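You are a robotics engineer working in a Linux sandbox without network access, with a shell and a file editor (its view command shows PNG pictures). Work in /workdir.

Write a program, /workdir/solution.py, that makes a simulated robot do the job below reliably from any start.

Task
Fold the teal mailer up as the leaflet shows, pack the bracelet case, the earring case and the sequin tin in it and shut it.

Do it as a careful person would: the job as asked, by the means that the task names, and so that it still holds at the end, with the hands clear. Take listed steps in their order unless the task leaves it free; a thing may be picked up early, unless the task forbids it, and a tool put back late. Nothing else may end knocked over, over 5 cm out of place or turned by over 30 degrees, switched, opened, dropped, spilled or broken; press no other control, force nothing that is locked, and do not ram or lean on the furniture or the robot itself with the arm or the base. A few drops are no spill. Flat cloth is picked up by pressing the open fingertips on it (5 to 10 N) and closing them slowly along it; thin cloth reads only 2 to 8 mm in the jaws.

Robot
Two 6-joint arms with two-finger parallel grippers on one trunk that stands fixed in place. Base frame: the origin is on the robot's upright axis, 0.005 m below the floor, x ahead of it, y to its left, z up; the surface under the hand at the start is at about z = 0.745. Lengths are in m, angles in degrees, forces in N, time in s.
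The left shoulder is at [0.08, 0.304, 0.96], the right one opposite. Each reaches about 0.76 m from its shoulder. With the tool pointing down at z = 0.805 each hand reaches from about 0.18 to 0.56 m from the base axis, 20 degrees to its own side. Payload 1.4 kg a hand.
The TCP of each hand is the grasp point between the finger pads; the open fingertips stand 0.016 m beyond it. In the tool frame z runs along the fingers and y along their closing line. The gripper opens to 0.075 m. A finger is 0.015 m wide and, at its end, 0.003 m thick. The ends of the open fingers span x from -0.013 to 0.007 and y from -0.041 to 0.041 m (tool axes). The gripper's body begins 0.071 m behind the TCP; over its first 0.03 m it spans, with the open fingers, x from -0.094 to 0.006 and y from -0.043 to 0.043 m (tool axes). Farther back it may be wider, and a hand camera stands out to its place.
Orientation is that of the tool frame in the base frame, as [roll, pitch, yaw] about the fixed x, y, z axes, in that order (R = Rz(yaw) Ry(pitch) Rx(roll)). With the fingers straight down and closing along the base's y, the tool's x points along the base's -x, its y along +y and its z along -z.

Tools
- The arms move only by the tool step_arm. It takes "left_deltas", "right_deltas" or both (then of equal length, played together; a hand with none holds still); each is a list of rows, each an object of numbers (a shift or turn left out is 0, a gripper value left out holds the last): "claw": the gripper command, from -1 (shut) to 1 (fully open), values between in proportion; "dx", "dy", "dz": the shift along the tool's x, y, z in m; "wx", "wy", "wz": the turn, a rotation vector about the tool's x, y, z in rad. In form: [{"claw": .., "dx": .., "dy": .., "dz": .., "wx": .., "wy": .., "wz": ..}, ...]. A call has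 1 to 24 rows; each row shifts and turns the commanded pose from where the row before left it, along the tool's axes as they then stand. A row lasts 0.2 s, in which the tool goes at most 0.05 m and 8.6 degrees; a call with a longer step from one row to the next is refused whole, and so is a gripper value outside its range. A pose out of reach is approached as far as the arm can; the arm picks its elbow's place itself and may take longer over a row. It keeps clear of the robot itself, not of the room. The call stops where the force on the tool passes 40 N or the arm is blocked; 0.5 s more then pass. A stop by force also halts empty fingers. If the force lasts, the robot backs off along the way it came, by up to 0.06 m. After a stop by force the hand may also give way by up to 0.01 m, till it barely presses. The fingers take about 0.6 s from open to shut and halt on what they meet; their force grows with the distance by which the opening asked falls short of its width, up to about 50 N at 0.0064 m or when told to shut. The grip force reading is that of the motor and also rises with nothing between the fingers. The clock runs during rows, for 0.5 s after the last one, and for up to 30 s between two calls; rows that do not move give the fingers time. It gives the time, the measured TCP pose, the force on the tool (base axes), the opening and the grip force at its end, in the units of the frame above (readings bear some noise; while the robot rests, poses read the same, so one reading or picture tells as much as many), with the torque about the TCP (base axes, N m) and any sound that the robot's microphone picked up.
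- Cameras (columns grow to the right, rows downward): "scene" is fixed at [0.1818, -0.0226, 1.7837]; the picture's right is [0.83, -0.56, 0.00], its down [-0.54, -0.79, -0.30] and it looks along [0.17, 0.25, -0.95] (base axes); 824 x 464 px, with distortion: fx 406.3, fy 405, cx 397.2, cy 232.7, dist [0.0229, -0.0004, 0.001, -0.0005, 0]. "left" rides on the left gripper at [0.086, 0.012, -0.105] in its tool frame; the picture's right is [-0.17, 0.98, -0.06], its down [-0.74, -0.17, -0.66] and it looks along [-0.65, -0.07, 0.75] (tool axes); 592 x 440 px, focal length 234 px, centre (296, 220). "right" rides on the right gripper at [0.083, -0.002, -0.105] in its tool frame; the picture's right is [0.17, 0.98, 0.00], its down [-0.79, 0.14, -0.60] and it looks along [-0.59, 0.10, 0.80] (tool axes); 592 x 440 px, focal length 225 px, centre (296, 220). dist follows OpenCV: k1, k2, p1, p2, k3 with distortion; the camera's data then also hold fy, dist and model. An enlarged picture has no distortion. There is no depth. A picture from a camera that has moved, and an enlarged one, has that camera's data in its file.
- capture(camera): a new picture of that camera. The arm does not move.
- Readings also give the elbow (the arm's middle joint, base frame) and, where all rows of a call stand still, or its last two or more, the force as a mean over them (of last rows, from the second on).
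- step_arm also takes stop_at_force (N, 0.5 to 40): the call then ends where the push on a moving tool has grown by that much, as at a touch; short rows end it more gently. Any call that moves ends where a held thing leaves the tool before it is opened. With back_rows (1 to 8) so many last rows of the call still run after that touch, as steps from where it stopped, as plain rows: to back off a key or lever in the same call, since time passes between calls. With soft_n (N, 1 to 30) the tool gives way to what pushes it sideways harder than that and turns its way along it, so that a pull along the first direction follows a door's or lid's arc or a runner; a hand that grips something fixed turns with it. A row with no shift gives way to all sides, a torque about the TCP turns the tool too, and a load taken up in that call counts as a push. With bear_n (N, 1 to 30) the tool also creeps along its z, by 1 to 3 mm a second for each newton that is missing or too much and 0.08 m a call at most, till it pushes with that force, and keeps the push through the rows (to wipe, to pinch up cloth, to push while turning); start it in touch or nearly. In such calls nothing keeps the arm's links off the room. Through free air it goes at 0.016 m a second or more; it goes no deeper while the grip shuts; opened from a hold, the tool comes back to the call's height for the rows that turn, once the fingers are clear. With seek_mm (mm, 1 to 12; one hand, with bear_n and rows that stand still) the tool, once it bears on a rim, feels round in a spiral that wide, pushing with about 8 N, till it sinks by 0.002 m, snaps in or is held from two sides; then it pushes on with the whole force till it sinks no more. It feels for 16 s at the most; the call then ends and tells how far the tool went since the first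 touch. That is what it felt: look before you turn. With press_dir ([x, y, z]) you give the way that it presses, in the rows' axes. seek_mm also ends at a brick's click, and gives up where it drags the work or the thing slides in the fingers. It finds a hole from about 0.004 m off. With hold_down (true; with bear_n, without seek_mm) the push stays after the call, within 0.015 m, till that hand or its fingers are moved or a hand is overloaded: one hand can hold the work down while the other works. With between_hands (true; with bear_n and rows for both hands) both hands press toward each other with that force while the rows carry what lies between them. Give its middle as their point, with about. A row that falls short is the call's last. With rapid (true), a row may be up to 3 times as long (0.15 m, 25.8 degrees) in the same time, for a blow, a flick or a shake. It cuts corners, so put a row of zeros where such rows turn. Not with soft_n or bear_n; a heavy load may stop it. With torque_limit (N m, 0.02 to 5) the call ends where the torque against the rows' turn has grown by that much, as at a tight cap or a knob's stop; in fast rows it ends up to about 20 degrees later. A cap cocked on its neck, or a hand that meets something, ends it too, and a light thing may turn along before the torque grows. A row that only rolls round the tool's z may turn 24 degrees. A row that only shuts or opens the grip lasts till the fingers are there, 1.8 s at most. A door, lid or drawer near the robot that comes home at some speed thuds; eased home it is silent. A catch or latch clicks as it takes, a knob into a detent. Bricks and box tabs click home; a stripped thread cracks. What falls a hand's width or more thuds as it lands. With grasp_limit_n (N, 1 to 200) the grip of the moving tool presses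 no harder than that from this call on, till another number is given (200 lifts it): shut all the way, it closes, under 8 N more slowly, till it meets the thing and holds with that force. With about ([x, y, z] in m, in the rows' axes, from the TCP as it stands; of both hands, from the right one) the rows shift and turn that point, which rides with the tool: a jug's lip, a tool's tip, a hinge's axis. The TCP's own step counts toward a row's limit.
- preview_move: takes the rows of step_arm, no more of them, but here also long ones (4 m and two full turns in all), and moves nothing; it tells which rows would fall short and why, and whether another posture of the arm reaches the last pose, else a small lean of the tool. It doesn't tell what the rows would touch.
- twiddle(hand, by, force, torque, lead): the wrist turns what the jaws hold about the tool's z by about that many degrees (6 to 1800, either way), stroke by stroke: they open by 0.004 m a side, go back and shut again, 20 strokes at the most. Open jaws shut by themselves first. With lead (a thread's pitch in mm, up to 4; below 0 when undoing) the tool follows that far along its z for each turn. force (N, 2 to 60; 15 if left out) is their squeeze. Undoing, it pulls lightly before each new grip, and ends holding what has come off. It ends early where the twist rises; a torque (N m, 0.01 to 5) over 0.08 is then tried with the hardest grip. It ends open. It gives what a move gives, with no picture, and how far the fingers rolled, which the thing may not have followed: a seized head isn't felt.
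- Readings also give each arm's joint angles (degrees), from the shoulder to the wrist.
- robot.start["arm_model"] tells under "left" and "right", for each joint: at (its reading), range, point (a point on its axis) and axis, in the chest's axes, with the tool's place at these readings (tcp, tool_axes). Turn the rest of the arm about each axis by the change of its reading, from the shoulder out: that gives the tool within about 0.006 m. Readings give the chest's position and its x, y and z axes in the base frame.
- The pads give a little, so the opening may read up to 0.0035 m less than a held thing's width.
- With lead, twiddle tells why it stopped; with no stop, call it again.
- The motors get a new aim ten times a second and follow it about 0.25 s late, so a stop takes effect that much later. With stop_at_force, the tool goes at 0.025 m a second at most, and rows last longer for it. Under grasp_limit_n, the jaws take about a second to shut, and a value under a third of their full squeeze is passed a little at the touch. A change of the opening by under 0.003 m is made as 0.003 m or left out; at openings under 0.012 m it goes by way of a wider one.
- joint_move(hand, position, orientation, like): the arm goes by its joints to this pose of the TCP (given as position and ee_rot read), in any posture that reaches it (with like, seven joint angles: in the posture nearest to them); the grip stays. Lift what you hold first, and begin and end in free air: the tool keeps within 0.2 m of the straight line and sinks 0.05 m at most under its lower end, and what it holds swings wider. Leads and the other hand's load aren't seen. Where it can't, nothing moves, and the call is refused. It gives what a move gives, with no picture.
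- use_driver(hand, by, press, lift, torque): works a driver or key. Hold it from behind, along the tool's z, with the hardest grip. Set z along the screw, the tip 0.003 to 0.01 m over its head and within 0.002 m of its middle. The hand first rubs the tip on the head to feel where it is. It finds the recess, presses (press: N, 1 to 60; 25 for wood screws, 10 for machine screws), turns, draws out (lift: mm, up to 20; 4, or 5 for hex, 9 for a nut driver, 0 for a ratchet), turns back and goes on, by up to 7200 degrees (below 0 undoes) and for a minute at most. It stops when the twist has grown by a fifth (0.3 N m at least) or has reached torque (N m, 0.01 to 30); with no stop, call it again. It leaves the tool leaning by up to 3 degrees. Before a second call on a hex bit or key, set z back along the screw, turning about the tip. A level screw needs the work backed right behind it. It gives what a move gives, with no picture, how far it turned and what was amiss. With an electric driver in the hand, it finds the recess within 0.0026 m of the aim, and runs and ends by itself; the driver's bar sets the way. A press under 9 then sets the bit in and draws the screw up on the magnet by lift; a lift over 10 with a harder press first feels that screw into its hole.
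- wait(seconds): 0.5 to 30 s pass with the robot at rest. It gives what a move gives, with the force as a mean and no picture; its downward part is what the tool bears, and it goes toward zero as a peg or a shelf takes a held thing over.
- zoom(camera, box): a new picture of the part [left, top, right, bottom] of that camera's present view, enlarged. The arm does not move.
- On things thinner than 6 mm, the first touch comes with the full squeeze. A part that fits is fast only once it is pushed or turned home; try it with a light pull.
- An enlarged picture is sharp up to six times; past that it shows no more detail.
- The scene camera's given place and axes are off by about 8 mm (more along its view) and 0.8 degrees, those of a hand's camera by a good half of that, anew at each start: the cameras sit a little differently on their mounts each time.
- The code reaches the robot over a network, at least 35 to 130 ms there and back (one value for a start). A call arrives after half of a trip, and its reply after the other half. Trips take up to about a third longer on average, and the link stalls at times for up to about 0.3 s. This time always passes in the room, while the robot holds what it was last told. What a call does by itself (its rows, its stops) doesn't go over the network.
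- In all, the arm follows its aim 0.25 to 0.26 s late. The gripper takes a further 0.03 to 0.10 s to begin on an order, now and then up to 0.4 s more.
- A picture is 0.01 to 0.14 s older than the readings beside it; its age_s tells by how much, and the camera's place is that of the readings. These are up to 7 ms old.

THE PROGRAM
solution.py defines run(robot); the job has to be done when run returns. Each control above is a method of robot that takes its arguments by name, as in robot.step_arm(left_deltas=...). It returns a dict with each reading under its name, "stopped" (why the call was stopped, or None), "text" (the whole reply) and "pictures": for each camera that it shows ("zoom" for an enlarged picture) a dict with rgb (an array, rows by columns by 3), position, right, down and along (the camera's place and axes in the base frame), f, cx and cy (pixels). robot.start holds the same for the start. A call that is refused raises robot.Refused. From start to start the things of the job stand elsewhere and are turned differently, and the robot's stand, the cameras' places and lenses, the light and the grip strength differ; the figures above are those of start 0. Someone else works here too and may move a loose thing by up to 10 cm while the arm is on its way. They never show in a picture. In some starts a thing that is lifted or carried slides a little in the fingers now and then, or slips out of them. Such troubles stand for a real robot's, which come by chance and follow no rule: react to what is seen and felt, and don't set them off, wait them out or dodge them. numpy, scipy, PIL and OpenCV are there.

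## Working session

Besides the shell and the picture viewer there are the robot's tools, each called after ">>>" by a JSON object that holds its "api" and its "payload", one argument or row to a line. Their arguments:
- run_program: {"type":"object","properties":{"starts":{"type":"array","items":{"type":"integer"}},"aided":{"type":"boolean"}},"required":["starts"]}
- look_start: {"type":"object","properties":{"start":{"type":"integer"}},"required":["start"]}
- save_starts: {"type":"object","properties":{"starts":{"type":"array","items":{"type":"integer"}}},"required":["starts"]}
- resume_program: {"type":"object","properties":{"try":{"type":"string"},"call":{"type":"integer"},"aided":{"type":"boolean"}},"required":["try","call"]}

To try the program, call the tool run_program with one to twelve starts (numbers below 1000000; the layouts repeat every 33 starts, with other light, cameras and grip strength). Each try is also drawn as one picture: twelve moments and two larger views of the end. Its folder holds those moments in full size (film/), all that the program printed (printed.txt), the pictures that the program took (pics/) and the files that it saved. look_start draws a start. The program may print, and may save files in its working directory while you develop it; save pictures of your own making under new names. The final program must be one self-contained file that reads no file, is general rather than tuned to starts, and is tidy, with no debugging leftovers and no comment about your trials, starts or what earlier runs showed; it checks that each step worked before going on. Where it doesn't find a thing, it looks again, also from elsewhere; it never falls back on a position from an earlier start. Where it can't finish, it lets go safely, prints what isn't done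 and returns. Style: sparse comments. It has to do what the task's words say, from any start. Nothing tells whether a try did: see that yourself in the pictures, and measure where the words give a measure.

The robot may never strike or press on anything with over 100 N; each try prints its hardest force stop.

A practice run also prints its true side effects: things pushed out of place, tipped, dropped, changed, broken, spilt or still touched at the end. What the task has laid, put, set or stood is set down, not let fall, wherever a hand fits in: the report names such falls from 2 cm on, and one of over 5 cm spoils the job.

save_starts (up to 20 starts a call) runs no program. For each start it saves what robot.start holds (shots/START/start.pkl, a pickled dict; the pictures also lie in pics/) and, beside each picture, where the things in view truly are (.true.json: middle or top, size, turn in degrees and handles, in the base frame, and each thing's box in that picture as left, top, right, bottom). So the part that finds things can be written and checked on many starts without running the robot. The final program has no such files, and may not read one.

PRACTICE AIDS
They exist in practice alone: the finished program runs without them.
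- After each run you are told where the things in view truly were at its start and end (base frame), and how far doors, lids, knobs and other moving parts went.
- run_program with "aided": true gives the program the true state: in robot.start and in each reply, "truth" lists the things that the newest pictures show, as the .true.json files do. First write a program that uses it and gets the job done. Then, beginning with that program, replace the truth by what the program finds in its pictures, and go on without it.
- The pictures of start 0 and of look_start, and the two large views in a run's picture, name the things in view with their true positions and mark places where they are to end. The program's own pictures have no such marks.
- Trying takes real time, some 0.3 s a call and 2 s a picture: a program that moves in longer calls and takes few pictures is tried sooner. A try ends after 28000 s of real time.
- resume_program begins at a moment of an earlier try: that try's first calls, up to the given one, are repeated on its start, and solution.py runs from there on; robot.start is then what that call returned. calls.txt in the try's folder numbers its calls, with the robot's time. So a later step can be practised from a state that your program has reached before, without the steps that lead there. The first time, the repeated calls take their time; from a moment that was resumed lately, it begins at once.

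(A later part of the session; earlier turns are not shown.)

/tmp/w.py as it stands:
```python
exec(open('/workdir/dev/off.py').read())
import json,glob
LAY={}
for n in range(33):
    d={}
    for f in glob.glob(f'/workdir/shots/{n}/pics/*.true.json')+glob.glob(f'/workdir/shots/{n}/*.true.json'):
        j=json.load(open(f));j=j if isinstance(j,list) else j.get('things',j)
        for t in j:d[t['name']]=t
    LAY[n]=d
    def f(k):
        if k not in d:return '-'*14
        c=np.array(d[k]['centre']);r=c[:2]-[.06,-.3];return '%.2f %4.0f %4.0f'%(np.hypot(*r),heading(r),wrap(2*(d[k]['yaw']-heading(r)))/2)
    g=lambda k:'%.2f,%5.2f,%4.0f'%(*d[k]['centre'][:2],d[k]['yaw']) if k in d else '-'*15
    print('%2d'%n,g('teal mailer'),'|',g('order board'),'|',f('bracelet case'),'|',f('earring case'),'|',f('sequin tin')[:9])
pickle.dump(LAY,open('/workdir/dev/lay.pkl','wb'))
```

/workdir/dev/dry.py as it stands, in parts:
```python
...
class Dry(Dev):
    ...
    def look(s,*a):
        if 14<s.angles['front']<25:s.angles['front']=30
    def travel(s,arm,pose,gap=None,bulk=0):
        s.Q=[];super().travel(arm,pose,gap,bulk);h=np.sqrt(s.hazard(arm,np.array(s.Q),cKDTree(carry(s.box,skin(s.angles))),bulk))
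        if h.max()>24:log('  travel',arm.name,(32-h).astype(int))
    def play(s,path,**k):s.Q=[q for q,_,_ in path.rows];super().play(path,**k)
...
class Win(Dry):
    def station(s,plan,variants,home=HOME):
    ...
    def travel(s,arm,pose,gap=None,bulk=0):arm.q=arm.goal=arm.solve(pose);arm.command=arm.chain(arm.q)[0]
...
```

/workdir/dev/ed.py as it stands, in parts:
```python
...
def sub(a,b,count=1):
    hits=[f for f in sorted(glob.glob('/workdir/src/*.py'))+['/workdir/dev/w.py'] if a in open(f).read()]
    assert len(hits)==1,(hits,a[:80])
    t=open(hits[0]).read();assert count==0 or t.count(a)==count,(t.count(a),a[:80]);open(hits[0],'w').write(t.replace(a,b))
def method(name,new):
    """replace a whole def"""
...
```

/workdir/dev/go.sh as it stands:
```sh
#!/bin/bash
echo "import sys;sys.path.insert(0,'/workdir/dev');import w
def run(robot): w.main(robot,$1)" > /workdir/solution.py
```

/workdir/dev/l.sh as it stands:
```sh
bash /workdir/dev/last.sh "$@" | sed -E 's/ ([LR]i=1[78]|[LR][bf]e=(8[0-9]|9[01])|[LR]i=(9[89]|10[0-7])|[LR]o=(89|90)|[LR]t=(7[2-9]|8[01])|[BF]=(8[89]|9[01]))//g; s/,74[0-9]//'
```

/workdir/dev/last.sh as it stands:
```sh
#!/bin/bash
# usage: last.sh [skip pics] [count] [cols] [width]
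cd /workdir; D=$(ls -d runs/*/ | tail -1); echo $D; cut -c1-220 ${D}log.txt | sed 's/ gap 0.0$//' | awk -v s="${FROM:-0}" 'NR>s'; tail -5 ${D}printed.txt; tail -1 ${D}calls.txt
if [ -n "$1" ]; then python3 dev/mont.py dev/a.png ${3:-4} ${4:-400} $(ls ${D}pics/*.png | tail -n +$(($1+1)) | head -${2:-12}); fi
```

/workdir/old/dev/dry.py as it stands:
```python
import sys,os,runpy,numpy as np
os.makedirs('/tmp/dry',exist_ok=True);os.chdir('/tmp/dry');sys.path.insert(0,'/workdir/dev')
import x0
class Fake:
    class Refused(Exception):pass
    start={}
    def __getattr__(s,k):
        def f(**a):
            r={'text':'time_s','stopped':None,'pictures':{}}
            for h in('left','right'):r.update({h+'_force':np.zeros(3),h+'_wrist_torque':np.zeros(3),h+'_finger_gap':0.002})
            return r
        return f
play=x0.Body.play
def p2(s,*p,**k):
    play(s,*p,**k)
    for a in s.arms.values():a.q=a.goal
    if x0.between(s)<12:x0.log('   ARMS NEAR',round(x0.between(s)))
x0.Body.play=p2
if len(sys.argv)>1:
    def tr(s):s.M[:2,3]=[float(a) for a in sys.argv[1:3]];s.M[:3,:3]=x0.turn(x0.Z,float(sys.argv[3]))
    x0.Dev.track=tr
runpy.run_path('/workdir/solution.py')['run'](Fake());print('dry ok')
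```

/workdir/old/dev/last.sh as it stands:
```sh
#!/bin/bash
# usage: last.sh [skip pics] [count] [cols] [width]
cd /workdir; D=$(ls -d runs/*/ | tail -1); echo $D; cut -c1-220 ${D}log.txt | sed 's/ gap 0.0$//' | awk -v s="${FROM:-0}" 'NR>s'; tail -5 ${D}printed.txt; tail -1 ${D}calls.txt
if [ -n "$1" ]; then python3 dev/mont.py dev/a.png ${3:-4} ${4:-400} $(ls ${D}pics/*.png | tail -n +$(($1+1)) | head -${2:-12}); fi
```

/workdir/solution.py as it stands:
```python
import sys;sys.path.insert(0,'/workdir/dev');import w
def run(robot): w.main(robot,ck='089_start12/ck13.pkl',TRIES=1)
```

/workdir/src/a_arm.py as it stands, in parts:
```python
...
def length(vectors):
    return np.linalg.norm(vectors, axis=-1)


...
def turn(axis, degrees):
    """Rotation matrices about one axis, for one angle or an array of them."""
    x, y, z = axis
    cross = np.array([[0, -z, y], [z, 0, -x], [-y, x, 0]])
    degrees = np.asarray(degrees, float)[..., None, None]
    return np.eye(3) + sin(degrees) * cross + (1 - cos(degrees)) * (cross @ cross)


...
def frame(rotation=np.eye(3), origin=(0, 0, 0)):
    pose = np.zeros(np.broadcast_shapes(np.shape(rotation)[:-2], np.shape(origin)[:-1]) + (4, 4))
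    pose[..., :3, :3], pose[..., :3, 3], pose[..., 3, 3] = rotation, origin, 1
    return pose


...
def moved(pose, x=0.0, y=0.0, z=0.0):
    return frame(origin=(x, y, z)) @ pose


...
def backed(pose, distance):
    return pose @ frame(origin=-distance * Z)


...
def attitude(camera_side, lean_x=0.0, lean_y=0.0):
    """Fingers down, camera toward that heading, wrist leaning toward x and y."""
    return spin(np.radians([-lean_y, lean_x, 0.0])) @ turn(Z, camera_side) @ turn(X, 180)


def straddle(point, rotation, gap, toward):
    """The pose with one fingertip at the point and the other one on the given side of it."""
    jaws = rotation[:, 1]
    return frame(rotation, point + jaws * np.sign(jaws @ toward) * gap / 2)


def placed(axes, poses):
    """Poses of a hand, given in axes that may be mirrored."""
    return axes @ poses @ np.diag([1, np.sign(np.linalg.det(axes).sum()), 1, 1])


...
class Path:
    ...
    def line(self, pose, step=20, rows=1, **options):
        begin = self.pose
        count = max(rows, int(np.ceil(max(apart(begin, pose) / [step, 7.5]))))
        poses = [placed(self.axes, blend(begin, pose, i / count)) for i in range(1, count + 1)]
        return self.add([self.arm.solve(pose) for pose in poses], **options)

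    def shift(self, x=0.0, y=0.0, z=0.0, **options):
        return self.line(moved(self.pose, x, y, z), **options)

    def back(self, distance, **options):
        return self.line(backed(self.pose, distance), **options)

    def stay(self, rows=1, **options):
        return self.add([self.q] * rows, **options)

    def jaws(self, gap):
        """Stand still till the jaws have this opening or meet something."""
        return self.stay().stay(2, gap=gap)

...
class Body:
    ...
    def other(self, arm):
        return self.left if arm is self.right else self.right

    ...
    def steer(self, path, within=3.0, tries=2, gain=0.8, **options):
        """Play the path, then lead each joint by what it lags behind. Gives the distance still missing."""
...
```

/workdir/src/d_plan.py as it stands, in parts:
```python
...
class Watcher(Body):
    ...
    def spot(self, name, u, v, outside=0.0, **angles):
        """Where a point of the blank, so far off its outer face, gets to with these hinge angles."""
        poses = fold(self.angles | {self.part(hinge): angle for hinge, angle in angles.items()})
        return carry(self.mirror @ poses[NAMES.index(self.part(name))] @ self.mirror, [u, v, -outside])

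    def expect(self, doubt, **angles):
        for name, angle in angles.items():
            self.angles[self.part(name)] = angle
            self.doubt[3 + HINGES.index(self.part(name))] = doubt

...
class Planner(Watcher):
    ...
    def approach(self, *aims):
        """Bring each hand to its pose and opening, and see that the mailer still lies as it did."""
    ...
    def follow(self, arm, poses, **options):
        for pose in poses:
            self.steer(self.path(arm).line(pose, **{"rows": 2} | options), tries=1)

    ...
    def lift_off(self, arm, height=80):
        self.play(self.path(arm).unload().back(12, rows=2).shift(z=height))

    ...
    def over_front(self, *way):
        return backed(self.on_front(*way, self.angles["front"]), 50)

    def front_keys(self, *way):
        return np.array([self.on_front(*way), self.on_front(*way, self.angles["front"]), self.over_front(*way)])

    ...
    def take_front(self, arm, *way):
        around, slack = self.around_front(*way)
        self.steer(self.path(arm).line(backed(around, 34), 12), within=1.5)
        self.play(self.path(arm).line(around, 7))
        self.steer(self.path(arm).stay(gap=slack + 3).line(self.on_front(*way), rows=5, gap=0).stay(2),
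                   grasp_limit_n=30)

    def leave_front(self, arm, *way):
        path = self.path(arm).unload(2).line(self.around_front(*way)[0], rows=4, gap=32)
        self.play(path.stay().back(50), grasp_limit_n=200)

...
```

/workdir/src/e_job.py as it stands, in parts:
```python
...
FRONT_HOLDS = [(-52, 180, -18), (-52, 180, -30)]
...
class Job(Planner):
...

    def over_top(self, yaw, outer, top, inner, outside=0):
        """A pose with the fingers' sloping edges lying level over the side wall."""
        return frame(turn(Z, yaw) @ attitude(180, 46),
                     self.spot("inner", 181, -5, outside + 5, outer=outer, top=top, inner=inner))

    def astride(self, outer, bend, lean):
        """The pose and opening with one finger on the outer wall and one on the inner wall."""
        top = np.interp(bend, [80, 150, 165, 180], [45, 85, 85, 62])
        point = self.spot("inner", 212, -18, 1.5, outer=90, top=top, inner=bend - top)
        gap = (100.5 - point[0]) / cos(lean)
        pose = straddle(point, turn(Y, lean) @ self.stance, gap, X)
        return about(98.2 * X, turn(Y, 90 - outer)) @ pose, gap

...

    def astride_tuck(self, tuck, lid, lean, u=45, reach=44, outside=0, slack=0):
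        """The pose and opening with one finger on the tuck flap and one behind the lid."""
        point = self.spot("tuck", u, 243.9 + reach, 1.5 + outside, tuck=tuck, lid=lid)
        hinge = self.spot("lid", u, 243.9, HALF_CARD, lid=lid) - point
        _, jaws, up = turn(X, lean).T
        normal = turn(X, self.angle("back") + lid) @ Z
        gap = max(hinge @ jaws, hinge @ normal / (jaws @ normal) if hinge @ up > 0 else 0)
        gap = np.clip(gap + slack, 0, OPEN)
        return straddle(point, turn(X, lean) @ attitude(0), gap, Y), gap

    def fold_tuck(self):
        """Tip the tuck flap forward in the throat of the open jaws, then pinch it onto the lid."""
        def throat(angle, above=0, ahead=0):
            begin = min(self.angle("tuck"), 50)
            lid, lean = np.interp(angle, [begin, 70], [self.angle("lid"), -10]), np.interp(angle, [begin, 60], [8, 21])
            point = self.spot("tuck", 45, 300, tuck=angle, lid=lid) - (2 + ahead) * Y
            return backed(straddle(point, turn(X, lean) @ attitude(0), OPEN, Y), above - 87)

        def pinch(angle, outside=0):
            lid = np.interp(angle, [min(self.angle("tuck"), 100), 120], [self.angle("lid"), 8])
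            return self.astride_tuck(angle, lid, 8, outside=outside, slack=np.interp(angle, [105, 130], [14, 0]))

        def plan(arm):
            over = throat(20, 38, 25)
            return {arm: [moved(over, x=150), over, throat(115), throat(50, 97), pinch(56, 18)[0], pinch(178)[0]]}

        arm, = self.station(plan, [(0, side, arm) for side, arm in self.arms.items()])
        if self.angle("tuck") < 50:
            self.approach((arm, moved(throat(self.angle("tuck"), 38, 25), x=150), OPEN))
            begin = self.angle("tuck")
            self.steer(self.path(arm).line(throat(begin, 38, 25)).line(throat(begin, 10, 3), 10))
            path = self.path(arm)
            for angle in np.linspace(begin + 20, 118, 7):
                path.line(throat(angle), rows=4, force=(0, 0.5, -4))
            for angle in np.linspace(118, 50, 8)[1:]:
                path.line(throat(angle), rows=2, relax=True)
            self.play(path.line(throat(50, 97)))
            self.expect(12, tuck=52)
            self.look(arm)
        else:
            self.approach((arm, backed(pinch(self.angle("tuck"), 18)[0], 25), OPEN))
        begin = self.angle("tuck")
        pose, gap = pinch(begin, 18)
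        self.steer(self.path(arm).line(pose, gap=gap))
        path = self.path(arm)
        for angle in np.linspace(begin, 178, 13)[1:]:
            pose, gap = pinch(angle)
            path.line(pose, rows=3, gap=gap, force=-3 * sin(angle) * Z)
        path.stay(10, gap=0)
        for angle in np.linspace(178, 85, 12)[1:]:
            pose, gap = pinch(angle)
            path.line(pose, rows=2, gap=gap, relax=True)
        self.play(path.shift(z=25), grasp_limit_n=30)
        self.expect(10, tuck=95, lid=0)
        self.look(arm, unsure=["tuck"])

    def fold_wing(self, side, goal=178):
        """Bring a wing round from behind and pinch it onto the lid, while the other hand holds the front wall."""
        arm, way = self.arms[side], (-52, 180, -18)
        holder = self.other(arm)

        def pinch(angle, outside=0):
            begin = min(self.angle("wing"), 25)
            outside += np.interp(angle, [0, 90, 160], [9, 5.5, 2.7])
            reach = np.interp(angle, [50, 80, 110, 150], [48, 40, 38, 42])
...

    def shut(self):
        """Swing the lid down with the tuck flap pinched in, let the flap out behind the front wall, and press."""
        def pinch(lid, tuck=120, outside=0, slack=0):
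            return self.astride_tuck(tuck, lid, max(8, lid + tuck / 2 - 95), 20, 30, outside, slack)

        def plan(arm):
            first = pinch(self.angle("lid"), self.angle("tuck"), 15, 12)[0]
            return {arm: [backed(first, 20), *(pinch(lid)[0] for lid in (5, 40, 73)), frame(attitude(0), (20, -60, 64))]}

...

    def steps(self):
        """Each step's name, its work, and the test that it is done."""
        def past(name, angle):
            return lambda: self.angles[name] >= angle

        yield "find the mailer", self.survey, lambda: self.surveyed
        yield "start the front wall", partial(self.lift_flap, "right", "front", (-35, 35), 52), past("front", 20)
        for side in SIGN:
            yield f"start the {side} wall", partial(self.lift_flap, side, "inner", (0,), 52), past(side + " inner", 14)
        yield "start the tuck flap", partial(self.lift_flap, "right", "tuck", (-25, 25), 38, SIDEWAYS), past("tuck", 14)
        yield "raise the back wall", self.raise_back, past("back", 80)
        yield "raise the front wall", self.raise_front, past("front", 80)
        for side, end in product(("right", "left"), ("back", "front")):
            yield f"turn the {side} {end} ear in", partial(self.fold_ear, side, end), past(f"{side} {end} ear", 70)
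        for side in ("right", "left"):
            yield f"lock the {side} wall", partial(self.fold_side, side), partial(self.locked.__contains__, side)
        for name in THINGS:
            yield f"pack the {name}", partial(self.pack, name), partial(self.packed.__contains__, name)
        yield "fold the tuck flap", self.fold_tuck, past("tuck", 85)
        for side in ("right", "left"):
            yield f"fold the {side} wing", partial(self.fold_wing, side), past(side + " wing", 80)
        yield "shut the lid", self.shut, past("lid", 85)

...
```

```bash
cd /workdir && cat dev/ed.py dev/lib.py && cat dev/dry.py && cat dev/dd.sh dev/win.sh dev/d.sh
```

```text
import glob
def sub(a,b,count=1):
    hits=[f for f in sorted(glob.glob('/workdir/src/*.py'))+['/workdir/dev/w.py'] if a in open(f).read()]
    assert len(hits)==1,(hits,a[:80])
    t=open(hits[0]).read();assert count==0 or t.count(a)==count,(t.count(a),a[:80]);open(hits[0],'w').write(t.replace(a,b))
def method(name,new):
    """replace a whole def"""
    import re
    for f in sorted(glob.glob('/workdir/src/*.py')):
        t=open(f).read();m=re.search(r'^( *)def '+name+r'\(',t,re.M)
        if m:
            e=re.compile(r'\n+(?= {0,%d}[^ \n])|\n*\Z'%len(m[1])).search(t,m.end());open(f,'w').write(t[:m.start()]+new.strip('\n')+t[e.start():]);return
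    raise KeyError(name)
import sys,glob,pickle,json,time
sys.path.insert(0,'/workdir/dev')
for _f in sorted(glob.glob('/workdir/src/*.py')):exec(compile(open(_f).read(),_f,'exec'))
np.set_printoptions(suppress=True,precision=1,linewidth=220)
import sys,os
os.makedirs(f'/tmp/dry{sys.argv[1]}',exist_ok=True);os.chdir(f'/tmp/dry{sys.argv[1]}');sys.path.insert(0,'/workdir/dev')
from w import *
LAY=pickle.load(open('/workdir/dev/lay.pkl','rb'))
EDGES={7:(245,.03),23:(268,.16),26:(175,-.08),6:(181,.01),11:(208,-.04),8:(169,-.09)}
class Fake:
    class Refused(Exception):pass
    def __init__(s,n):s.start=pickle.load(open(f'/workdir/shots/{n}/start.pkl','rb'));s.n=n
    def __getattr__(s,k):return lambda **a:dict(s.start,text='time_s',stopped=None)
class Dry(Dev):
    DUMP=False
    def save(s):pass
    def note(s,r):
        s.reply=r;s.clicked=True
        for a in s.arms.values():a.q=a.goal
    def opening(s,a):return 45
    def note_thing(s,*a):return True
    def survey(s):
        n=s.robot._r.n;T=LAY[n];t=T['teal mailer'];s.box=level(*np.array(t['centre'][:2])*1e3,t['yaw'],t['centre'][2]*1e3)
        v=View(s.scene,camera_pose(s.scene),(10,.8),s.greys['scene'],s.robot_balls(14));f=Fit([v],s.box,s.angles,FLAT);v.pose=s.box@invert(f.box)@f.cameras[0]
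        for k in THINGS:s.things[k]=level(*np.array(T[k]['centre'][:2])*1e3,T[k]['yaw'],s.box[2,3]+8)
        P=np.array([p[:3,3] for p in s.things.values()])
        Room.front_edge=staticmethod((lambda *a:EDGES[n]) if n in EDGES else FE)
        s.surveyed=True;s.room=Room([v],s.box,s.things);b=T.get('order board')
        if b:
            B=carry(level(*np.array(b['centre'][:2])*1e3,b['yaw'],s.box[2,3]),np.mgrid[-54:55:9,-148:149:8,4:5].reshape(3,-1).T);s.room.fixed=np.vstack([s.room.fixed,B]);s.room.set_out(s.things)
        log('  box',place_of(s.box))
    def look(s,*a):
        if 14<s.angles['front']<25:s.angles['front']=30
    def travel(s,arm,pose,gap=None,bulk=0):
        s.Q=[];super().travel(arm,pose,gap,bulk);h=np.sqrt(s.hazard(arm,np.array(s.Q),cKDTree(carry(s.box,skin(s.angles))),bulk))
        if h.max()>24:log('  travel',arm.name,(32-h).astype(int))
    def play(s,path,**k):s.Q=[q for q,_,_ in path.rows];super().play(path,**k)
FE=Room.front_edge
class Win(Dry):
    def station(s,plan,variants,home=HOME):
        s.room.obstacles=cKDTree([[0,0,0]]);s.room.edge=(100,0)
        if s.step not in eval(sys.argv[3]):
            P=s.chance.normal(home,(50,80,30),(300,3));_,p,s.side,A=s.rate(plan,variants,P,home)[0];s.box=level(*p,s.box[2,3]);return A
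        for p in eval(sys.argv[4]):
            c,_,s.side,A=s.rate(plan,variants,np.array([p],float),p)[0];B=level(*p,s.box[2,3]);o=f'@{p} {c:.0f} {[getattr(a,"name",a) for a in A if np.ndim(a)==0 and not callable(a)]}';W=[];card=cKDTree(carry(B,skin(s.angles)))
            for a,k in plan(*A).items():
                K=B@placed(s.mirror,np.array(k));q=a.inverse(K);m=np.c_[q-a.limits[:,0],a.limits[:,1]-q];e=a.ease(K);W.append(a.balls(q,40))
                o+=' '+a.name[0]+':'+' '.join(f'k{i}={e[i]:.0f}'+('body' if e[i]<m[i].min() else 'bsepyr'[m[i].argmin()%6]+'-+'[m[i].argmin()//6]) for i in range(len(K)) if e[i]<5)
                x=clearance(card,W[-1],RADII)[:,LINKS];o+=f' card{x.min():.0f}@{x.min(1).argmin()},{x.min(0).argmin()}'*int(x.min()<10)
            if len(W)==2:x=np.minimum(spacing(W[0],W[1][:1]),spacing(W[1][:1],W[0]));o+=f' arms{x[:,LINKS].min():.0f}@{x[:,LINKS].min(1).argmin()} hands{x[:,HAND].min():.0f}'
            log(o)
        P=np.mgrid[320:521:20,0:321:80,home[2]//10*10-90:home[2]+91:5].reshape(3,-1).T.astype(float);B=level(*P.T,s.box[2,3]);C=np.full(len(P),99.)
        for extra,s.side,*A in variants:
            K={a:placed(s.mirror,np.array(k)) for a,k in plan(*A).items()};c=extra+s.strain(K,B);k=(c<8)&(c<C)
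            if k.any():C[k]=np.minimum(C[k],c[k]+s.risk(K,B[k]))
        o=''
        for y in range(0,321,80):
            Q=P[(P[:,1]==y)&(C<8)]
            if len(Q):o+=f' y{y}: {len(Q)} x%d-%d a%d..%d |'%(*np.percentile(Q[:,0],[0,100]),*np.percentile(Q[:,2],[0,100]))
        log(o);s.box=B[C.argmin()];_,_,s.side,A=s.rate(plan,variants,P[[C.argmin()]],home)[0];return A
    def travel(s,arm,pose,gap=None,bulk=0):arm.q=arm.goal=arm.solve(pose);arm.command=arm.chain(arm.q)[0]
for n in eval(sys.argv[2]):log('=== start',n);main(Fake(n),cls=Win if sys.argv[1]=='w' else Dry)
cd /workdir;(python3 dev/dry.py a "$1" & python3 dev/dry.py b "$2"; wait) | grep -v ^Trying
python3 - <<'P'
import re
for d in 'ab':
    t=open(f'/tmp/dry{d}/log.txt').read().replace("'","").replace(', ',',').replace('left','L').replace('right','R')
    for blk in t.split('=== ')[1:]:
        o=''
        for st in re.split(r'\n(?=\[\d+\])',blk):
            L=st.split('\n');x=[]
            for l in L[1:]:
                l=' '.join(l.split())
                if l.startswith('station'):
                    m=re.findall(r'\(\[(\w)[^\]]*\],\[([^\]]*)\]\)',l);c=int(l.split()[1])
                    if m:x.append(f'{c}>'+'>'.join(a+b for a,b in m))
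                    elif c>10:x.append(l[8:])
                elif l.startswith('travel'):
                    v=[int(k) for k in re.findall(r'-?\d+',l)]
                    if min(v)<3:x.append(f'T{l[7]}{min(v)}@{v.index(min(v))}/{len(v)-1}')
                elif l and not l.startswith(('STOP','DONE')):x.append(l.replace('crowd,strain,risk',''))
            if x or not o:o+=(L[0].split()[0] if o else L[0])+' '+' '.join(x)+' '
        print(o+'\n')
P
python3 /workdir/dev/dry.py w [12] "$1" "${2:-[]}"; sed 's/ #[0-9]* t=.*//' /tmp/dryw/log.txt | grep -B1 -E "^@| y[0-9]|FAIL" | grep -v '^--'
#!/bin/bash
cd /workdir; python3 dev/dry.py $@ 2>&1 | tail -3; cat /tmp/dry/log.txt | sed -E 's/np.float64//g; s/([0-9])\.[0-9]{3,}/\1/g; s/ [lr]-[a-z]+ (front ear|back ear|inner) [0-9]@h([123][0-9]|4[0-2])x-?[0-9]+//g' | grep -v "ease [0-9][0-9] [0-9][0-9] *$" | grep -v '^#' | awk '{k=$0; sub(/.*ease -?[0-9]+ -?[0-9]+/,"",k); if(k!=p||k==" ")print; p=k}'
```

```bash
cd /workdir && cat > /tmp/p.py <<'EOF'
import sys;sys.path.insert(0,'dev')
from ed import *
import re
t=open('src/e_job.py').read()
a=t.index('    def over_top(');b=t.index('    def astride(')
open('src/e_job.py','w').write(t[:a]+t[b:])
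method('fold_wing','''
    def on_wing(self, angle):
        """The pose in which the jaws hold a wing by its faces."""
        tilt = self.angle("back") + self.angle("lid") - 90
        return frame(turn(X, tilt) @ turn(Z, -angle) @ attitude(0, 48), self.spot("wing", 122, 194, wing=angle))

    def astride_wing(self, angle, outside=0):
        """The pose and opening with one finger on a wing and one behind the lid."""
        outside += np.interp(angle, [0, 90, 160], [9, 5.5, 2.7])
        lid = self.angle("lid") + np.interp(angle, [40, 65, 100], [0, 5, 2])
        gap = 40 * sin(angle) - outside * cos(angle) + HALF_CARD + np.interp(angle, [30, 80, 105, 135], [0, 12, 12, 0])
        gap = max(gap, NARROW)
        stance = turn(X, lid + np.interp(angle, [20, 70], [16, 3])) @ attitude(180, 42)
        return straddle(self.spot("wing", 127.3, 179.5, outside, wing=angle, lid=lid), stance, gap, Y), gap

    def fold_wing(self, side):
        """Turn a wing forward and pinch it onto the lid, while the other hand holds the front wall."""
        arm = self.arms[side]
        holder = self.other(arm)

        def plan(way):
            grips = [backed(self.on_wing(0), 50), self.on_wing(0), self.on_wing(80)]
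            return {arm: grips + [self.beside_wing(40), *(self.astride_wing(angle)[0] for angle in (40, 110, 178))],
                    holder: self.front_keys(*way)}

        way, = self.station(plan, [(0, side, way) for way in FRONT_HOLDS])
        flat = self.angle("wing") < 30
        first = backed(self.on_wing(self.angle("wing")), 50) if flat else self.beside_wing(self.angle("wing"))
        self.approach((arm, first, 30), (holder, self.over_front(*way), 32))
        self.take_front(holder, *way)
        self.play(self.path(holder).stay(3, force=-16 * Z))
        if flat:
            self.turn_wing(arm)
        self.pinch_wing(arm)
        self.leave_front(holder, *way)
        self.look(arm, unsure=["wing"])

    def turn_wing(self, arm):
        begin = self.angle("wing")
        self.steer(self.path(arm).line(self.on_wing(begin), 10))
        self.play(self.path(arm).jaws(0), grasp_limit_n=20)
        self.follow(arm, map(self.on_wing, np.linspace(begin, 80, 5)[1:]))
        path = self.path(arm).line(self.on_wing(60), rows=4, relax=True).line(self.on_wing(40), rows=4)
        self.play(path.jaws(24).back(50), grasp_limit_n=200)
        self.expect(10, wing=38)

    def beside_wing(self, angle):
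        return moved(self.astride_wing(angle, 14)[0], x=30)

    def pinch_wing(self, arm):
        gap = self.astride_wing(self.angle("wing"), 14)[1]
        self.travel(arm, placed(self.axes, self.beside_wing(self.angle("wing"))), gap)
        self.look(arm)
        begin = self.angle("wing")
        pose, gap = self.astride_wing(begin, 14)
        self.steer(self.path(arm).line(pose, 12, gap=gap))
        for angles in np.split(np.linspace(begin, 178, 13)[1:], 6):
            path = self.path(arm)
            for angle in angles:
                pose, gap = self.astride_wing(angle)
                path.line(pose, gap=gap, force=-1.5 * (sin(angle) * X + max(0, cos(angle)) * Y))
            self.steer(path, tries=1, grasp_limit_n=30)
        path = self.path(arm).jaws(0).stay(2)
        for angle in np.linspace(178, 70, 12)[1:]:
            pose, gap = self.astride_wing(angle)
            path.line(pose, rows=2, gap=gap, relax=True)
        self.play(path.shift(50))
        self.play(self.path(arm).shift(0, -60, 20), grasp_limit_n=200)
        self.expect(10, wing=92)
''')
EOF
python3 /tmp/p.py && sed -i 's/def look(s,\*a):/def look(s,*a,**k):/' dev/dry.py && bash dev/win.sh "[17,18]" "[(430,58,-72),(410,114,-91)]"
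```

```text
[17] fold the right wing
@(430, 58, -72) 217 [] r:k0=-15p+ k1=-8e- l: arms38@2 hands38
@(410, 114, -91) 128 [] r:k4=-0r+ k5=-8r+ k6=-11r+ l: arms54@2 hands47
 y0: 29 x320-520 a-95..-75 | y80: 17 x320-460 a-85..-70 | y160: 2 x340-360 a-70..-70 |
[18] fold the left wing
@(430, 58, -72) 51 [] l:k5=-0r+ k6=-5r+ r: arms54@2 hands47
@(410, 114, -91) 8 [] l:k0=2p+ r: arms39@2 hands39
 y0: 29 x320-520 a-105..-85 | y80: 46 x320-520 a-100..-75 | y160: 45 x320-500 a-85..-60 | y240: 15 x340-420 a-70..-50 |
```

```bash
cd /workdir && cat > /tmp/p.py <<'EOF'
import sys;sys.path.insert(0,'dev')
from ed import *
method('on_wing','''
    def on_wing(self, angle):
        """The pose in which the jaws hold a wing by its faces; they close askew on a flat one."""
        tilt = self.angle("back") + self.angle("lid") - 90
        return frame(turn(X, tilt) @ turn(Z, -max(angle, 24)) @ attitude(0, 50), self.spot("wing", 123, 196, wing=angle))
''')
sub('self.approach((arm, first, 30), (holder','self.approach((arm, first, 40), (holder')
method('turn_wing','''
    def turn_wing(self, arm):
        self.steer(self.path(arm).line(self.on_wing(self.angle("wing")), 10))
        self.play(self.path(arm).stay(gap=16).line(self.on_wing(24), rows=4, gap=0).stay(2), grasp_limit_n=20)
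        self.follow(arm, map(self.on_wing, (42, 60, 78)))
        path = self.path(arm).line(self.on_wing(60), rows=4, relax=True).line(self.on_wing(40), rows=4)
        self.play(path.jaws(24).back(50), grasp_limit_n=200)
        self.expect(10, wing=38)
''')
EOF
python3 /tmp/p.py && bash dev/win.sh "[17,18]" "[(430,58,-72),(410,114,-91)]"; bash dev/go.sh "ck='090_start12/ck17.pkl',until=20,TRIES=1,TRACE=['turn_wing','pinch_wing','shut']"
```

```text
[17] fold the right wing
@(430, 58, -72) 0 [] r: l: arms38@2 hands38
@(410, 114, -91) 128 [] r:k4=-0r+ k5=-8r+ k6=-11r+ l: arms54@2 hands47
 y0: 55 x320-520 a-95..-60 | y80: 34 x320-500 a-85..-55 | y160: 10 x340-420 a-75..-60 |
[18] fold the left wing
@(430, 58, -72) 51 [] l:k5=-0r+ k6=-5r+ r: arms53@2 hands48
@(410, 114, -91) 0 [] l: r: arms38@2 hands38
 y0: 55 x320-520 a-120..-85 | y80: 75 x320-520 a-115..-75 | y160: 85 x320-520 a-110..-60 | y240: 51 x320-460 a-95..-50 | y320: 3 x320-340 a-80..-70 |
```

>>> {"api": "resume_program", "payload": {
  "try": "090_start12",
  "call": 573,
  "aided": true
}}

```text
start 12: the program ran to its end; ended at 1217 s after 151 calls; force stops 0; side effects: none; picture: runs/091_start12/film.png
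truly, at the start (base frame, m): teal mailer middle [0.4, 0.095, 0.742], turned -98.0 degrees; bracelet case middle [0.498, -0.207, 0.758], turned 96.0 degrees; teal mailer inside top [0.404, 0.094, 0.744], turned -98.0 degrees; earring case middle [0.388, -0.193, 0.758], turned 134.0 degrees; sequin tin middle [0.317, -0.218, 0.758], turned -92.0 degrees; teal mailer front wall middle [0.308, 0.107, 0.742], turned to 0.0 degrees (shut 90.0, open 0.0); teal mailer left front ear middle [0.326, 0.228, 0.742], turned to -0.0 degrees (shut 90.0, open 0.0); teal mailer right front ear middle [0.293, -0.014, 0.742], turned to -0.0 degrees (shut 90.0, open 0.0); teal mailer left outer wall middle [0.418, 0.223, 0.742], turned to 0.0 degrees (shut 90.0, open 0.0); teal mailer right outer wall middle [0.383, -0.034, 0.742], turned to 0.0 degrees (shut 90.0, open 0.0); teal mailer back wall middle [0.492, 0.082, 0.742], turned to -0.0 degrees (shut 90.0, open 0.0); teal mailer left wall top middle [0.422, 0.258, 0.742], turned to 0.0 degrees (shut 90.0, open 0.0); teal mailer right wall top middle [0.378, -0.069, 0.742], turned to 0.0 degrees (shut 90.0, open 0.0); teal mailer right inner wall middle [0.373, -0.103, 0.742], turned to 0.0 degrees (shut 90.0, open 0.0); order board middle [0.418, -0.208, 0.745], turned -89.0 degrees; teal mailer left inner wall middle [0.427, 0.292, 0.742], turned to 0.0 degrees (shut 90.0, open 0.0)
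truly, at the end (base frame, m): teal mailer middle [0.409, 0.108, 0.742], turned -91.0 degrees; order board middle [0.418, -0.208, 0.745], turned -89.0 degrees; polishing cloth middle [0.604, 0.684, 0.758], its own corners [[0.66, 0.756, 0.741], [0.609, 0.767, 0.748], [0.575, 0.592, 0.741], [0.685, 0.665, 0.754]], 29% lying open; teal mailer left wall top middle [0.411, 0.203, 0.806], turned to 78.9 degrees (shut 90.0, open 0.0); teal mailer right wall top middle [0.407, 0.013, 0.806], turned to 73.1 degrees (shut 90.0, open 0.0); teal mailer left lid wing middle [0.405, 0.194, 0.809], turned to 93.7 degrees (shut 90.0, open 0.0); teal mailer left front ear middle [0.376, 0.204, 0.773], turned to 89.6 degrees (shut 90.0, open 0.0); teal mailer right lid wing middle [0.402, 0.023, 0.809], turned to 94.3 degrees (shut 90.0, open 0.0); teal mailer right front ear middle [0.373, 0.014, 0.773], turned to 89.6 degrees (shut 90.0, open 0.0); teal mailer left outer wall middle [0.411, 0.207, 0.774], turned to 89.7 degrees (shut 90.0, open 0.0); teal mailer right outer wall middle [0.407, 0.01, 0.774], turned to 89.8 degrees (shut 90.0, open 0.0); teal mailer left inner wall middle [0.41, 0.2, 0.775], turned to 100.4 degrees (shut 90.0, open 0.0); teal mailer right inner wall middle [0.407, 0.017, 0.776], turned to 105.9 degrees (shut 90.0, open 0.0)
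truly, parts that move: teal mailer front wall turns from 90 (shut) to 0 (open) degrees: 0 at the start, 0 to 90.3 on the way, 89.3 at the end; teal mailer left front ear turns from 90 (shut) to 0 (open) degrees: -0 at the start, -0 to 89.6 on the way, 89.6 at the end; teal mailer right front ear turns from 90 (shut) to 0 (open) degrees: -0 at the start, -0 to 89.6 on the way, 89.6 at the end; teal mailer left outer wall turns from 90 (shut) to 0 (open) degrees: 0 at the start, 0 to 89.7 on the way, 89.7 at the end; teal mailer right outer wall turns from 90 (shut) to 0 (open) degrees: 0 at the start, 0 to 89.8 on the way, 89.8 at the end; teal mailer back wall turns from 90 (shut) to 0 (open) degrees: -0 at the start, -0 to 91.2 on the way, 91.2 at the end; teal mailer left wall top turns from 90 (shut) to 0 (open) degrees: 0 at the start, 0 to 78.9 on the way, 78.9 at the end; teal mailer right wall top turns from 90 (shut) to 0 (open) degrees: 0 at the start, 0 to 73.1 on the way, 73.1 at the end
```

```bash
cd /workdir && bash dev/l.sh
```

```text
runs/091_start12/
[17] fold the right wing #573 t=0 real=0
  station 59 right [] -> 4 (['left', [-45, 180, 0]], [430, 58, -72])
  #576 420,106 y-85 Lw=-1 T=96 |461,0.68 e-1,0,-0
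  #586 435,64 y-72 Lw=-1 T=96 |450,0.62 e-0,1,-0
  station 0 right []
  #594 435,64 y-72 Lw=-1 T=96 |780,0.55 e0,0,0
    ~602 turn_wing r [122  58 134] lag [-1 -3  0] g42 434,64 y-72
    ~604 turn_wing r [122  47 133] lag [ 0  1 -2] g3 434,64 y-71 Rw=23
    ~606 turn_wing r [115  35 133] lag [ 0  0 -1] g2 435,64 y-71 Rw=41
    ~608 turn_wing r [106  28 134] lag [ 0 -1  0] g3 435,64 y-71 Rw=59
    ~610 turn_wing r [ 95  23 135] lag [ 0 -2  1] g2 435,64 y-71 L=2 Rw=77 T=96
    ~612 turn_wing r [145  11 164] lag [ 0  0 -2] g24 435,64 y-71 L=1 Lw=-1 Rw=37
  #615 435,64 y-71 Lw=-1 Rw=37 |436,0.57 e1,3,-0
    ~617 pinch_wing r [132  64 122] lag [-1  2  2] g11 435,64 y-71 L=1 Rw=37
    ~619 pinch_wing r [132  64 119] lag [-2  2  0] g11 435,64 y-71 L=1 Rw=37
    ~621 pinch_wing r [113  45 112] lag [ 0 -3 -7] g42 435,64 y-71 L=2 Rw=60
    ~623 pinch_wing r [ 99  51 126] lag [1 3 8] g53 435,64 y-71 L=2 Rw=76 T=96
    ~625 pinch_wing r [ 81  46 114] lag [ 1 -3 -5] g53 435,64 y-71 Rw=101 T=96
    ~627 pinch_wing r [ 68  46 114] lag [ 3 -2 -5] g35 435,64 y-71 L=1 Rw=124 T=96
    ~629 pinch_wing r [ 57  53 117] lag [ 3 -1 -1] g21 435,64 y-71 L=1 Rw=153 T=96
    ~631 pinch_wing r [ 51  57 118] lag [ 2 -4  0] g7 435,64 y-71 L=4 Rw=172 T=96
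    ~634 pinch_wing r [158  49 117] lag [ 0  1 -1] g47 435,64 y-71 Rw=94
    ~636 pinch_wing r [159 -12 134] lag [ 1  0 -4] g47 435,64 y-71 Rw=94
  #642 435,64 y-71 Lw=-1 Rw=94 |586,0.56 e1,1,-0
[18] fold the left wing #642 t=1086 real=224
  station 57 right [] -> 4 (['left', [-45, 180, 0]], [409, 109, -90])
  #646 435,64 y-71 L=1 Lw=-1 T=96 |437,0.59 e-0,1,-0
  #655 411,109 y-90 L=1 Lw=-1 T=96 |451,0.64 e-0,-0,-0
  station 0 left []
  #660 411,109 y-90 L=1 Lw=-1 Rw=94 T=96 |870,0.55 e-2,-1,-0 T+4
    ~668 turn_wing l [124  61 131] lag [-1  1 -4] g40 412,109 y-90 Lw=-1 Rw=94
    ~670 turn_wing l [125  58 126] lag [ 0 -2 -8] g40 412,109 y-90 Lw=-1 Rw=94
    ~672 turn_wing l [124  51 141] lag [2 4 6] g13 412,109 y-90 Lw=6 Rw=94
    ~674 turn_wing l [115  36 142] lag [-1  0  7] g2 412,109 y-91 Lw=41 Rw=94
    ~676 turn_wing l [108  30 142] lag [0 2 7] g2 412,109 y-91 Lw=58 T=96
    ~678 turn_wing l [ 96  30 143] lag [-1  5  8] g2 412,109 y-91 L=2 Lw=77 T=96
    ~680 turn_wing l [145  12 168] lag [-2  1  2] g24 413,109 y-91 Lw=38 Rw=94
  #683 413,109 y-91 Lw=38 Rw=94 |506,0.57 e-1,-2,0
    ~685 pinch_wing l [132  59 117] lag [ 0  0 -2] g11 413,109 y-91 Lw=38 Rw=94
    ~687 pinch_wing l [110  44 120] lag [-2 -1  0] g42 413,109 y-91 L=2 Lw=65
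    ~689 pinch_wing l [ 99  49 121] lag [2 4 2] g53 413,109 y-91 L=2 Lw=80
    ~691 pinch_wing l [ 79  43 116] lag [-1 -3 -3] g53 413,109 y-91 Lw=107 T=96
    ~693 pinch_wing l [ 68  44 116] lag [ 4  0 -3] g35 413,109 y-91 Lw=127 T=96
    ~695 pinch_wing l [ 56  53 117] lag [ 2  3 -2] g19 413,109 y-91 L=1 Lw=158 T=96
    ~697 pinch_wing l [ 51  55 118] lag [ 2 -3  0] g8 413,108 y-91 L=3 Lw=172 T=96
    ~700 pinch_wing l [158  47 118] lag [-1  2 -1] g46 413,108 y-91 Lw=94 Rw=94
    ~702 pinch_wing l [156 -16 137] lag [-2 -1 -2] g46 413,108 y-91 Lw=94 Rw=94
  #707 413,108 y-91 Lw=94 Rw=94 |914,0.68 e-2,-5,-0
[19] shut the lid #707 t=1181 real=425
  station 1 left ['left']
  #710 413,108 y-91 Lw=94 Rw=94 T=96 |479,0.65 e-4,3,-0
    ~712 shut l [ 24  52 196] lag [ 1 -1 -2] g43 413,108 y-91 Lw=94 Rw=94 T=96
    ~715 shut l [ 22 -27  77] lag [-2 -1 -2] g34 409,108 y-91 L=71 Lw=94 Rw=94 T=133
    ~717 shut l [ 23 -35  85] lag [-2  7 -1] g56 409,108 y-91 L=70 Lw=94 Rw=94 T=103
    ~719 shut l [ 20 -41  58] lag [-4  4 -7] g56 409,108 y-91 L=91 Lw=94 Rw=94 T=96
    ~721 lift_off l [ 21 -41 148] lag [ 1  0 -3] g56 409,108 y-91 L=64 Lw=94 Rw=94 T=104
  #724 409,108 y-91 L=64 Lw=94 Rw=94 T=104 |786,0.75 e-2,-1,-0
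STOPPED at 19 shut the lid
724 1216.9 s zoom
```

```bash
cd /workdir
cat > /tmp/p.py <<'EOF'
import sys;sys.path.insert(0,'dev')
from ed import *
t=open('src/e_job.py').read()
a=t.index('    def astride_tuck(');b=t.index('    def on_wing(');t=t[:a]+t[b:]
a=t.index('    def shut(');b=t.index('    def steps(')
t=t[:a]+'''    def fold_tuck(self):
        """Tip the tuck flap forward in the throat of the open jaws. It stays springy, which holds the lid shut."""
        def throat(angle, above=0, ahead=0):
            begin = min(self.angle("tuck"), 50)
            lid, lean = np.interp(angle, [begin, 70], [self.angle("lid"), -10]), np.interp(angle, [begin, 60], [8, 21])
            point = self.spot("tuck", 45, 300, tuck=angle, lid=lid) - (2 + ahead) * Y
            return backed(straddle(point, turn(X, lean) @ attitude(0), OPEN, Y), above - 87)

        def plan(arm):
            over = throat(20, 38, 25)
            return {arm: [moved(over, x=150), over, throat(115), throat(50, 97)]}

        arm, = self.station(plan, [(0, side, arm) for side, arm in self.arms.items()])
        self.approach((arm, moved(throat(self.angle("tuck"), 38, 25), x=150), OPEN))
        begin = self.angle("tuck")
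        self.steer(self.path(arm).line(throat(begin, 38, 25)).line(throat(begin, 10, 3), 10))
        path = self.path(arm)
        for angle in np.linspace(begin + 20, 118, 7):
            path.line(throat(angle), rows=4, force=(0, 0.5, -4))
        for angle in np.linspace(118, 50, 8)[1:]:
            path.line(throat(angle), rows=2, relax=True)
        self.play(path.line(throat(50, 97)))
        self.expect(12, tuck=52)
        self.look(arm)

    def astride_tuck(self, lid, tuck=115, outside=0):
        """The pose and opening with one finger on the tuck flap and one behind the lid."""
        point = self.spot("tuck", 20, 277, 1.5 + outside, tuck=tuck, lid=lid)
        hinge = self.spot("lid", 20, 243.9, HALF_CARD, lid=lid) - point
        lean = turn(X, max(8, lid + tuck / 2 - 95))
        _, jaws, up = lean.T
        normal = turn(X, self.angle("back") + lid) @ Z
        gap = max(hinge @ jaws, hinge @ normal / (jaws @ normal) if hinge @ up > 0 else 0)
        gap += np.interp(tuck, [95, 115], [14, 0])
        return straddle(point, lean @ attitude(0), gap, Y), gap

    def shut(self):
        """Swing the lid down with the tuck flap pinched in, let the flap out behind the front wall, and press."""
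        def entry():
            return self.astride_tuck(self.angle("lid"), self.angle("tuck"), 18)

        def plan(arm):
            return {arm: [backed(entry()[0], 25), *(self.astride_tuck(lid)[0] for lid in (5, 40, 73)),
                          frame(attitude(0), (20, -60, 64))]}

        arm, = self.station(plan, [(0, side, arm) for side, arm in self.arms.items()])
        self.approach((arm, backed(entry()[0], 25), entry()[1]))
        pose, gap = entry()
        self.steer(self.path(arm).line(pose, gap=gap))
        begin = self.angle("lid")
        path = self.path(arm)
        for lid, tuck in np.vstack([np.linspace((begin, self.angle("tuck")), (begin + 12, 115), 6)[1:],
                                    np.linspace((begin + 12, 115), (73, 115), 12)[1:]]):
            pose, gap = self.astride_tuck(lid, tuck)
            path.line(pose, rows=3, gap=gap, force=-3 * Z)
        self.play(path)
        rear = pose[:3, 3] + turn(X, 35) @ Y * gap / 2

        def on_lid(lid, lean, gap):
            point = self.spot("lid", 20, 124.5 + length(rear[1:] - [61.5, 63]), HALF_CARD, lid=lid)
            return straddle(point, turn(X, lean) @ attitude(0), gap, -Y)

        path = self.path(arm)
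        for lid, lean, gap in np.linspace((73, 35, gap), (76, 0, 56), 7)[1:]:
            path.line(on_lid(lid, lean, gap), rows=2, gap=gap)
        self.play(path)
        self.play(self.path(arm).line(on_lid(90, 0, 56), rows=8).stay(8, force=-12 * Z).stay(2))
        self.lift_off(arm)
        self.expect(10, lid=89, tuck=88)
        self.look(arm, unsure=["lid"])

'''+t[b:]
open('src/e_job.py','w').write(t)
sub('''        yield "fold the tuck flap", self.fold_tuck, past("tuck", 85)
''','')
sub('''        yield "shut the lid"''','''        yield "fold the tuck flap", self.fold_tuck, past("tuck", 42)
        yield "shut the lid"''')
EOF
python3 /tmp/p.py && bash dev/win.sh "[18,19]" "[(410,114,-91)]"; bash dev/go.sh "ck='090_start12/ck16.pkl',until=20,TRIES=1,TRACE=['shut']"
```

```text
[18] fold the tuck flap
@(410, 114, -91) 0 ['left'] l: card9@2,0
 y0: 59 x320-380 a-140..-40 | y80: 112 x320-440 a-130..-30 | y160: 154 x320-460 a-115..-10 | y240: 171 x320-480 a-105..0 | y320: 160 x320-500 a-90..0 |
[19] shut the lid
@(410, 114, -91) 77 ['left'] l:k0=-7p+
 y80: 39 x320-360 a-150..-40 | y160: 105 x320-400 a-135..0 | y240: 128 x320-420 a-120..0 | y320: 116 x320-440 a-105..0 |
```

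>>> {"api": "resume_program", "payload": {
  "try": "090_start12",
  "call": 557,
  "aided": true
}}

```text
start 12: the program ran to its end; ended at 1217 s after 147 calls; force stops 0; side effects: none; picture: runs/092_start12/film.png
truly, at the start (base frame, m): teal mailer middle [0.4, 0.095, 0.742], turned -98.0 degrees; bracelet case middle [0.498, -0.207, 0.758], turned 96.0 degrees; teal mailer inside top [0.404, 0.094, 0.744], turned -98.0 degrees; earring case middle [0.388, -0.193, 0.758], turned 134.0 degrees; sequin tin middle [0.317, -0.218, 0.758], turned -92.0 degrees; teal mailer front wall middle [0.308, 0.107, 0.742], turned to 0.0 degrees (shut 90.0, open 0.0); teal mailer left front ear middle [0.326, 0.228, 0.742], turned to -0.0 degrees (shut 90.0, open 0.0); teal mailer right front ear middle [0.293, -0.014, 0.742], turned to -0.0 degrees (shut 90.0, open 0.0); teal mailer left outer wall middle [0.418, 0.223, 0.742], turned to 0.0 degrees (shut 90.0, open 0.0); teal mailer right outer wall middle [0.383, -0.034, 0.742], turned to 0.0 degrees (shut 90.0, open 0.0); teal mailer back wall middle [0.492, 0.082, 0.742], turned to -0.0 degrees (shut 90.0, open 0.0); teal mailer left wall top middle [0.422, 0.258, 0.742], turned to 0.0 degrees (shut 90.0, open 0.0); teal mailer right wall top middle [0.378, -0.069, 0.742], turned to 0.0 degrees (shut 90.0, open 0.0); teal mailer right inner wall middle [0.373, -0.103, 0.742], turned to 0.0 degrees (shut 90.0, open 0.0); order board middle [0.418, -0.208, 0.745], turned -89.0 degrees; teal mailer left inner wall middle [0.427, 0.292, 0.742], turned to 0.0 degrees (shut 90.0, open 0.0)
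truly, at the end (base frame, m): teal mailer middle [0.359, 0.194, 0.742], turned -90.0 degrees; order board middle [0.418, -0.208, 0.745], turned -89.0 degrees; teal mailer left lid wing middle [0.357, 0.28, 0.823], turned to 93.0 degrees (shut 90.0, open 0.0); teal mailer left wall top middle [0.359, 0.29, 0.806], turned to 78.9 degrees (shut 90.0, open 0.0); teal mailer left outer wall middle [0.359, 0.293, 0.774], turned to 89.7 degrees (shut 90.0, open 0.0); teal mailer left inner wall middle [0.359, 0.286, 0.775], turned to 100.3 degrees (shut 90.0, open 0.0); teal mailer tuck flap middle [0.295, 0.195, 0.872], turned to 46.3 degrees (shut 90.0, open 0.0); polishing cloth middle [0.604, 0.684, 0.758], its own corners [[0.66, 0.756, 0.741], [0.609, 0.767, 0.748], [0.575, 0.592, 0.741], [0.685, 0.665, 0.754]], 29% lying open; teal mailer lid middle [0.371, 0.194, 0.841], turned to 52.2 degrees (shut 90.0, open 0.0); teal mailer front wall middle [0.298, 0.195, 0.773], turned to 90.8 degrees (shut 90.0, open 0.0); teal mailer back wall middle [0.419, 0.194, 0.774], turned to 91.2 degrees (shut 90.0, open 0.0)
truly, parts that move: teal mailer front wall turns from 90 (shut) to 0 (open) degrees: 0 at the start, 0 to 90.8 on the way, 90.8 at the end; teal mailer left front ear turns from 90 (shut) to 0 (open) degrees: -0 at the start, -0 to 89.6 on the way, 89.6 at the end; teal mailer right front ear turns from 90 (shut) to 0 (open) degrees: -0 at the start, -0 to 89.6 on the way, 89.6 at the end; teal mailer left outer wall turns from 90 (shut) to 0 (open) degrees: 0 at the start, 0 to 89.7 on the way, 89.7 at the end; teal mailer right outer wall turns from 90 (shut) to 0 (open) degrees: 0 at the start, 0 to 89.8 on the way, 89.8 at the end; teal mailer back wall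 turns from 90 (shut) to 0 (open) degrees: -0 at the start, -0 to 91.2 on the way, 91.2 at the end; teal mailer left wall top turns from 90 (shut) to 0 (open) degrees: 0 at the start, 0 to 78.9 on the way, 78.9 at the end; teal mailer right wall top turns from 90 (shut) to 0 (open) degrees: 0 at the start, 0 to 73.2 on the way, 73.2 at the end
```

```bash
cd /workdir && bash dev/l.sh
```

```text
runs/092_start12/
[16] fold the right wing #557 t=0 real=0
  station 63 right [] -> 4 (['left', [-45, 180, 0]], [372, 34, -74])
  #563 416,105 y-85 L=-12 Lw=-1 |404,0.63 e1,0,-0
  #572 378,39 y-73 L=-12 Lw=-1 |414,0.53 e-0,-2,-1
  station 1 right []
  #580 378,39 y-73 L=-12 Lw=-1 |721,0.49 e-0,-1,-0
  #594 380,40 y-73 Rw=37 |360,0.44 e-2,-1,-0
  #610 380,41 y-73 Lw=-1 Rw=94 T=16 |551,0.48 e1,-1,1
[17] fold the left wing #610 t=1048 real=197
  station 110 right [] -> 4 (['left', [-45, 180, 0]], [412, 111, -88])
  #614 380,41 y-73 L=-10 Lw=-1 |376,0.46 e1,-1,-0
  #622 414,110 y-89 L=-10 Lw=-1 |399,0.56 e-0,0,0
  station 0 left []
  #627 414,110 y-89 L=-10 Lw=-1 Rw=94 |871,0.52 e-2,-1,-0
  #641 416,110 y-89 Lw=36 Rw=94 |489,0.51 e-1,-4,-0
  #657 416,110 y-89 Lw=93 Rw=94 |821,0.57 e-1,-4,-0
[18] fold the tuck flap #657 t=1140 real=397
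  station 0 left ['left']
  #660 416,110 y-89 L=-10 Lw=93 Rw=94 T=16 |472,0.62 e-4,-0,-0
  #666 417,109 y-89 L=-12 Lw=93 Rw=94 T=59 |558,0.62 e-2,2,-0
[19] shut the lid #666 t=1163 real=427
  station 148 right ['right'] -> 5 (['left', [-45, 180, 0]], [335, 192, -90])
  #669 417,109 y-89 L=-12 Lw=93 |519,0.62 e-1,-0,0
    ~671 take_front l [-48 -62  71] lag [-1 -1 -2] g32 417,109 y-89 L=-12 Lw=93
    ~673 take_front l [-47 -62  69] lag [ 0 -1 -3] g32 417,109 y-89 L=-12 Lw=93
    ~675 take_front l [-45 -61  40] lag [1 1 1] g32 417,109 y-89 Lw=93
    ~677 take_front l [-45 -63  38] lag [1 0 1] g3 418,110 y-89 Lw=93
    ~679 tow l [-46 -63  39] lag [0 5 1] g3 346,193 y-91 Lw=93
    ~681 tow l [-46 -63  39] lag [-1  1  1] g3 342,194 y-91 Lw=93
    ~683 leave_front l [-47 -62  86] lag [-1  1 -2] g32 342,194 y-91 L=-12 Lw=93
  #685 342,194 y-91 L=-12 Lw=93 |496,0.59 e-2,-1,0
  station 1 left ['left']
  #688 342,194 y-91 L=-12 Lw=93 Rw=94 T=59 |454,0.60 e-5,1,0
    ~690 shut l [ 28  89 213] lag [ 2  1 -4] g20 342,194 y-91 L=-12 Lw=93 Rw=94 T=59
    ~692 shut l [ 27  89 213] lag [ 2  1 -4] g20 342,194 y-91 L=-12 Lw=93 Rw=94 T=59
    ~695 shut l [ 22 -56  72] lag [-1 -7 -5] g40 359,195 y-91 L=78 Lw=93 Rw=94 T=73
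    ~697 shut l [ 23 -63  87] lag [-1  0  3] g56 360,195 y-91 L=74 Lw=93 Rw=94 T=60
    ~699 shut l [ 21 -66  66] lag [-3 -1  2] g56 360,194 y-91 L=87 Lw=93 Rw=94 T=43
    ~701 lift_off l [ 23 -63 157] lag [ 0  2 -1] g56 359,194 y-90 L=52 Lw=93 Rw=94 T=46
  #704 359,194 y-90 L=52 Lw=93 Rw=94 T=46 |518,0.67 e-1,-2,-0
STOPPED at 19 shut the lid
704 1217.0 s zoom
```

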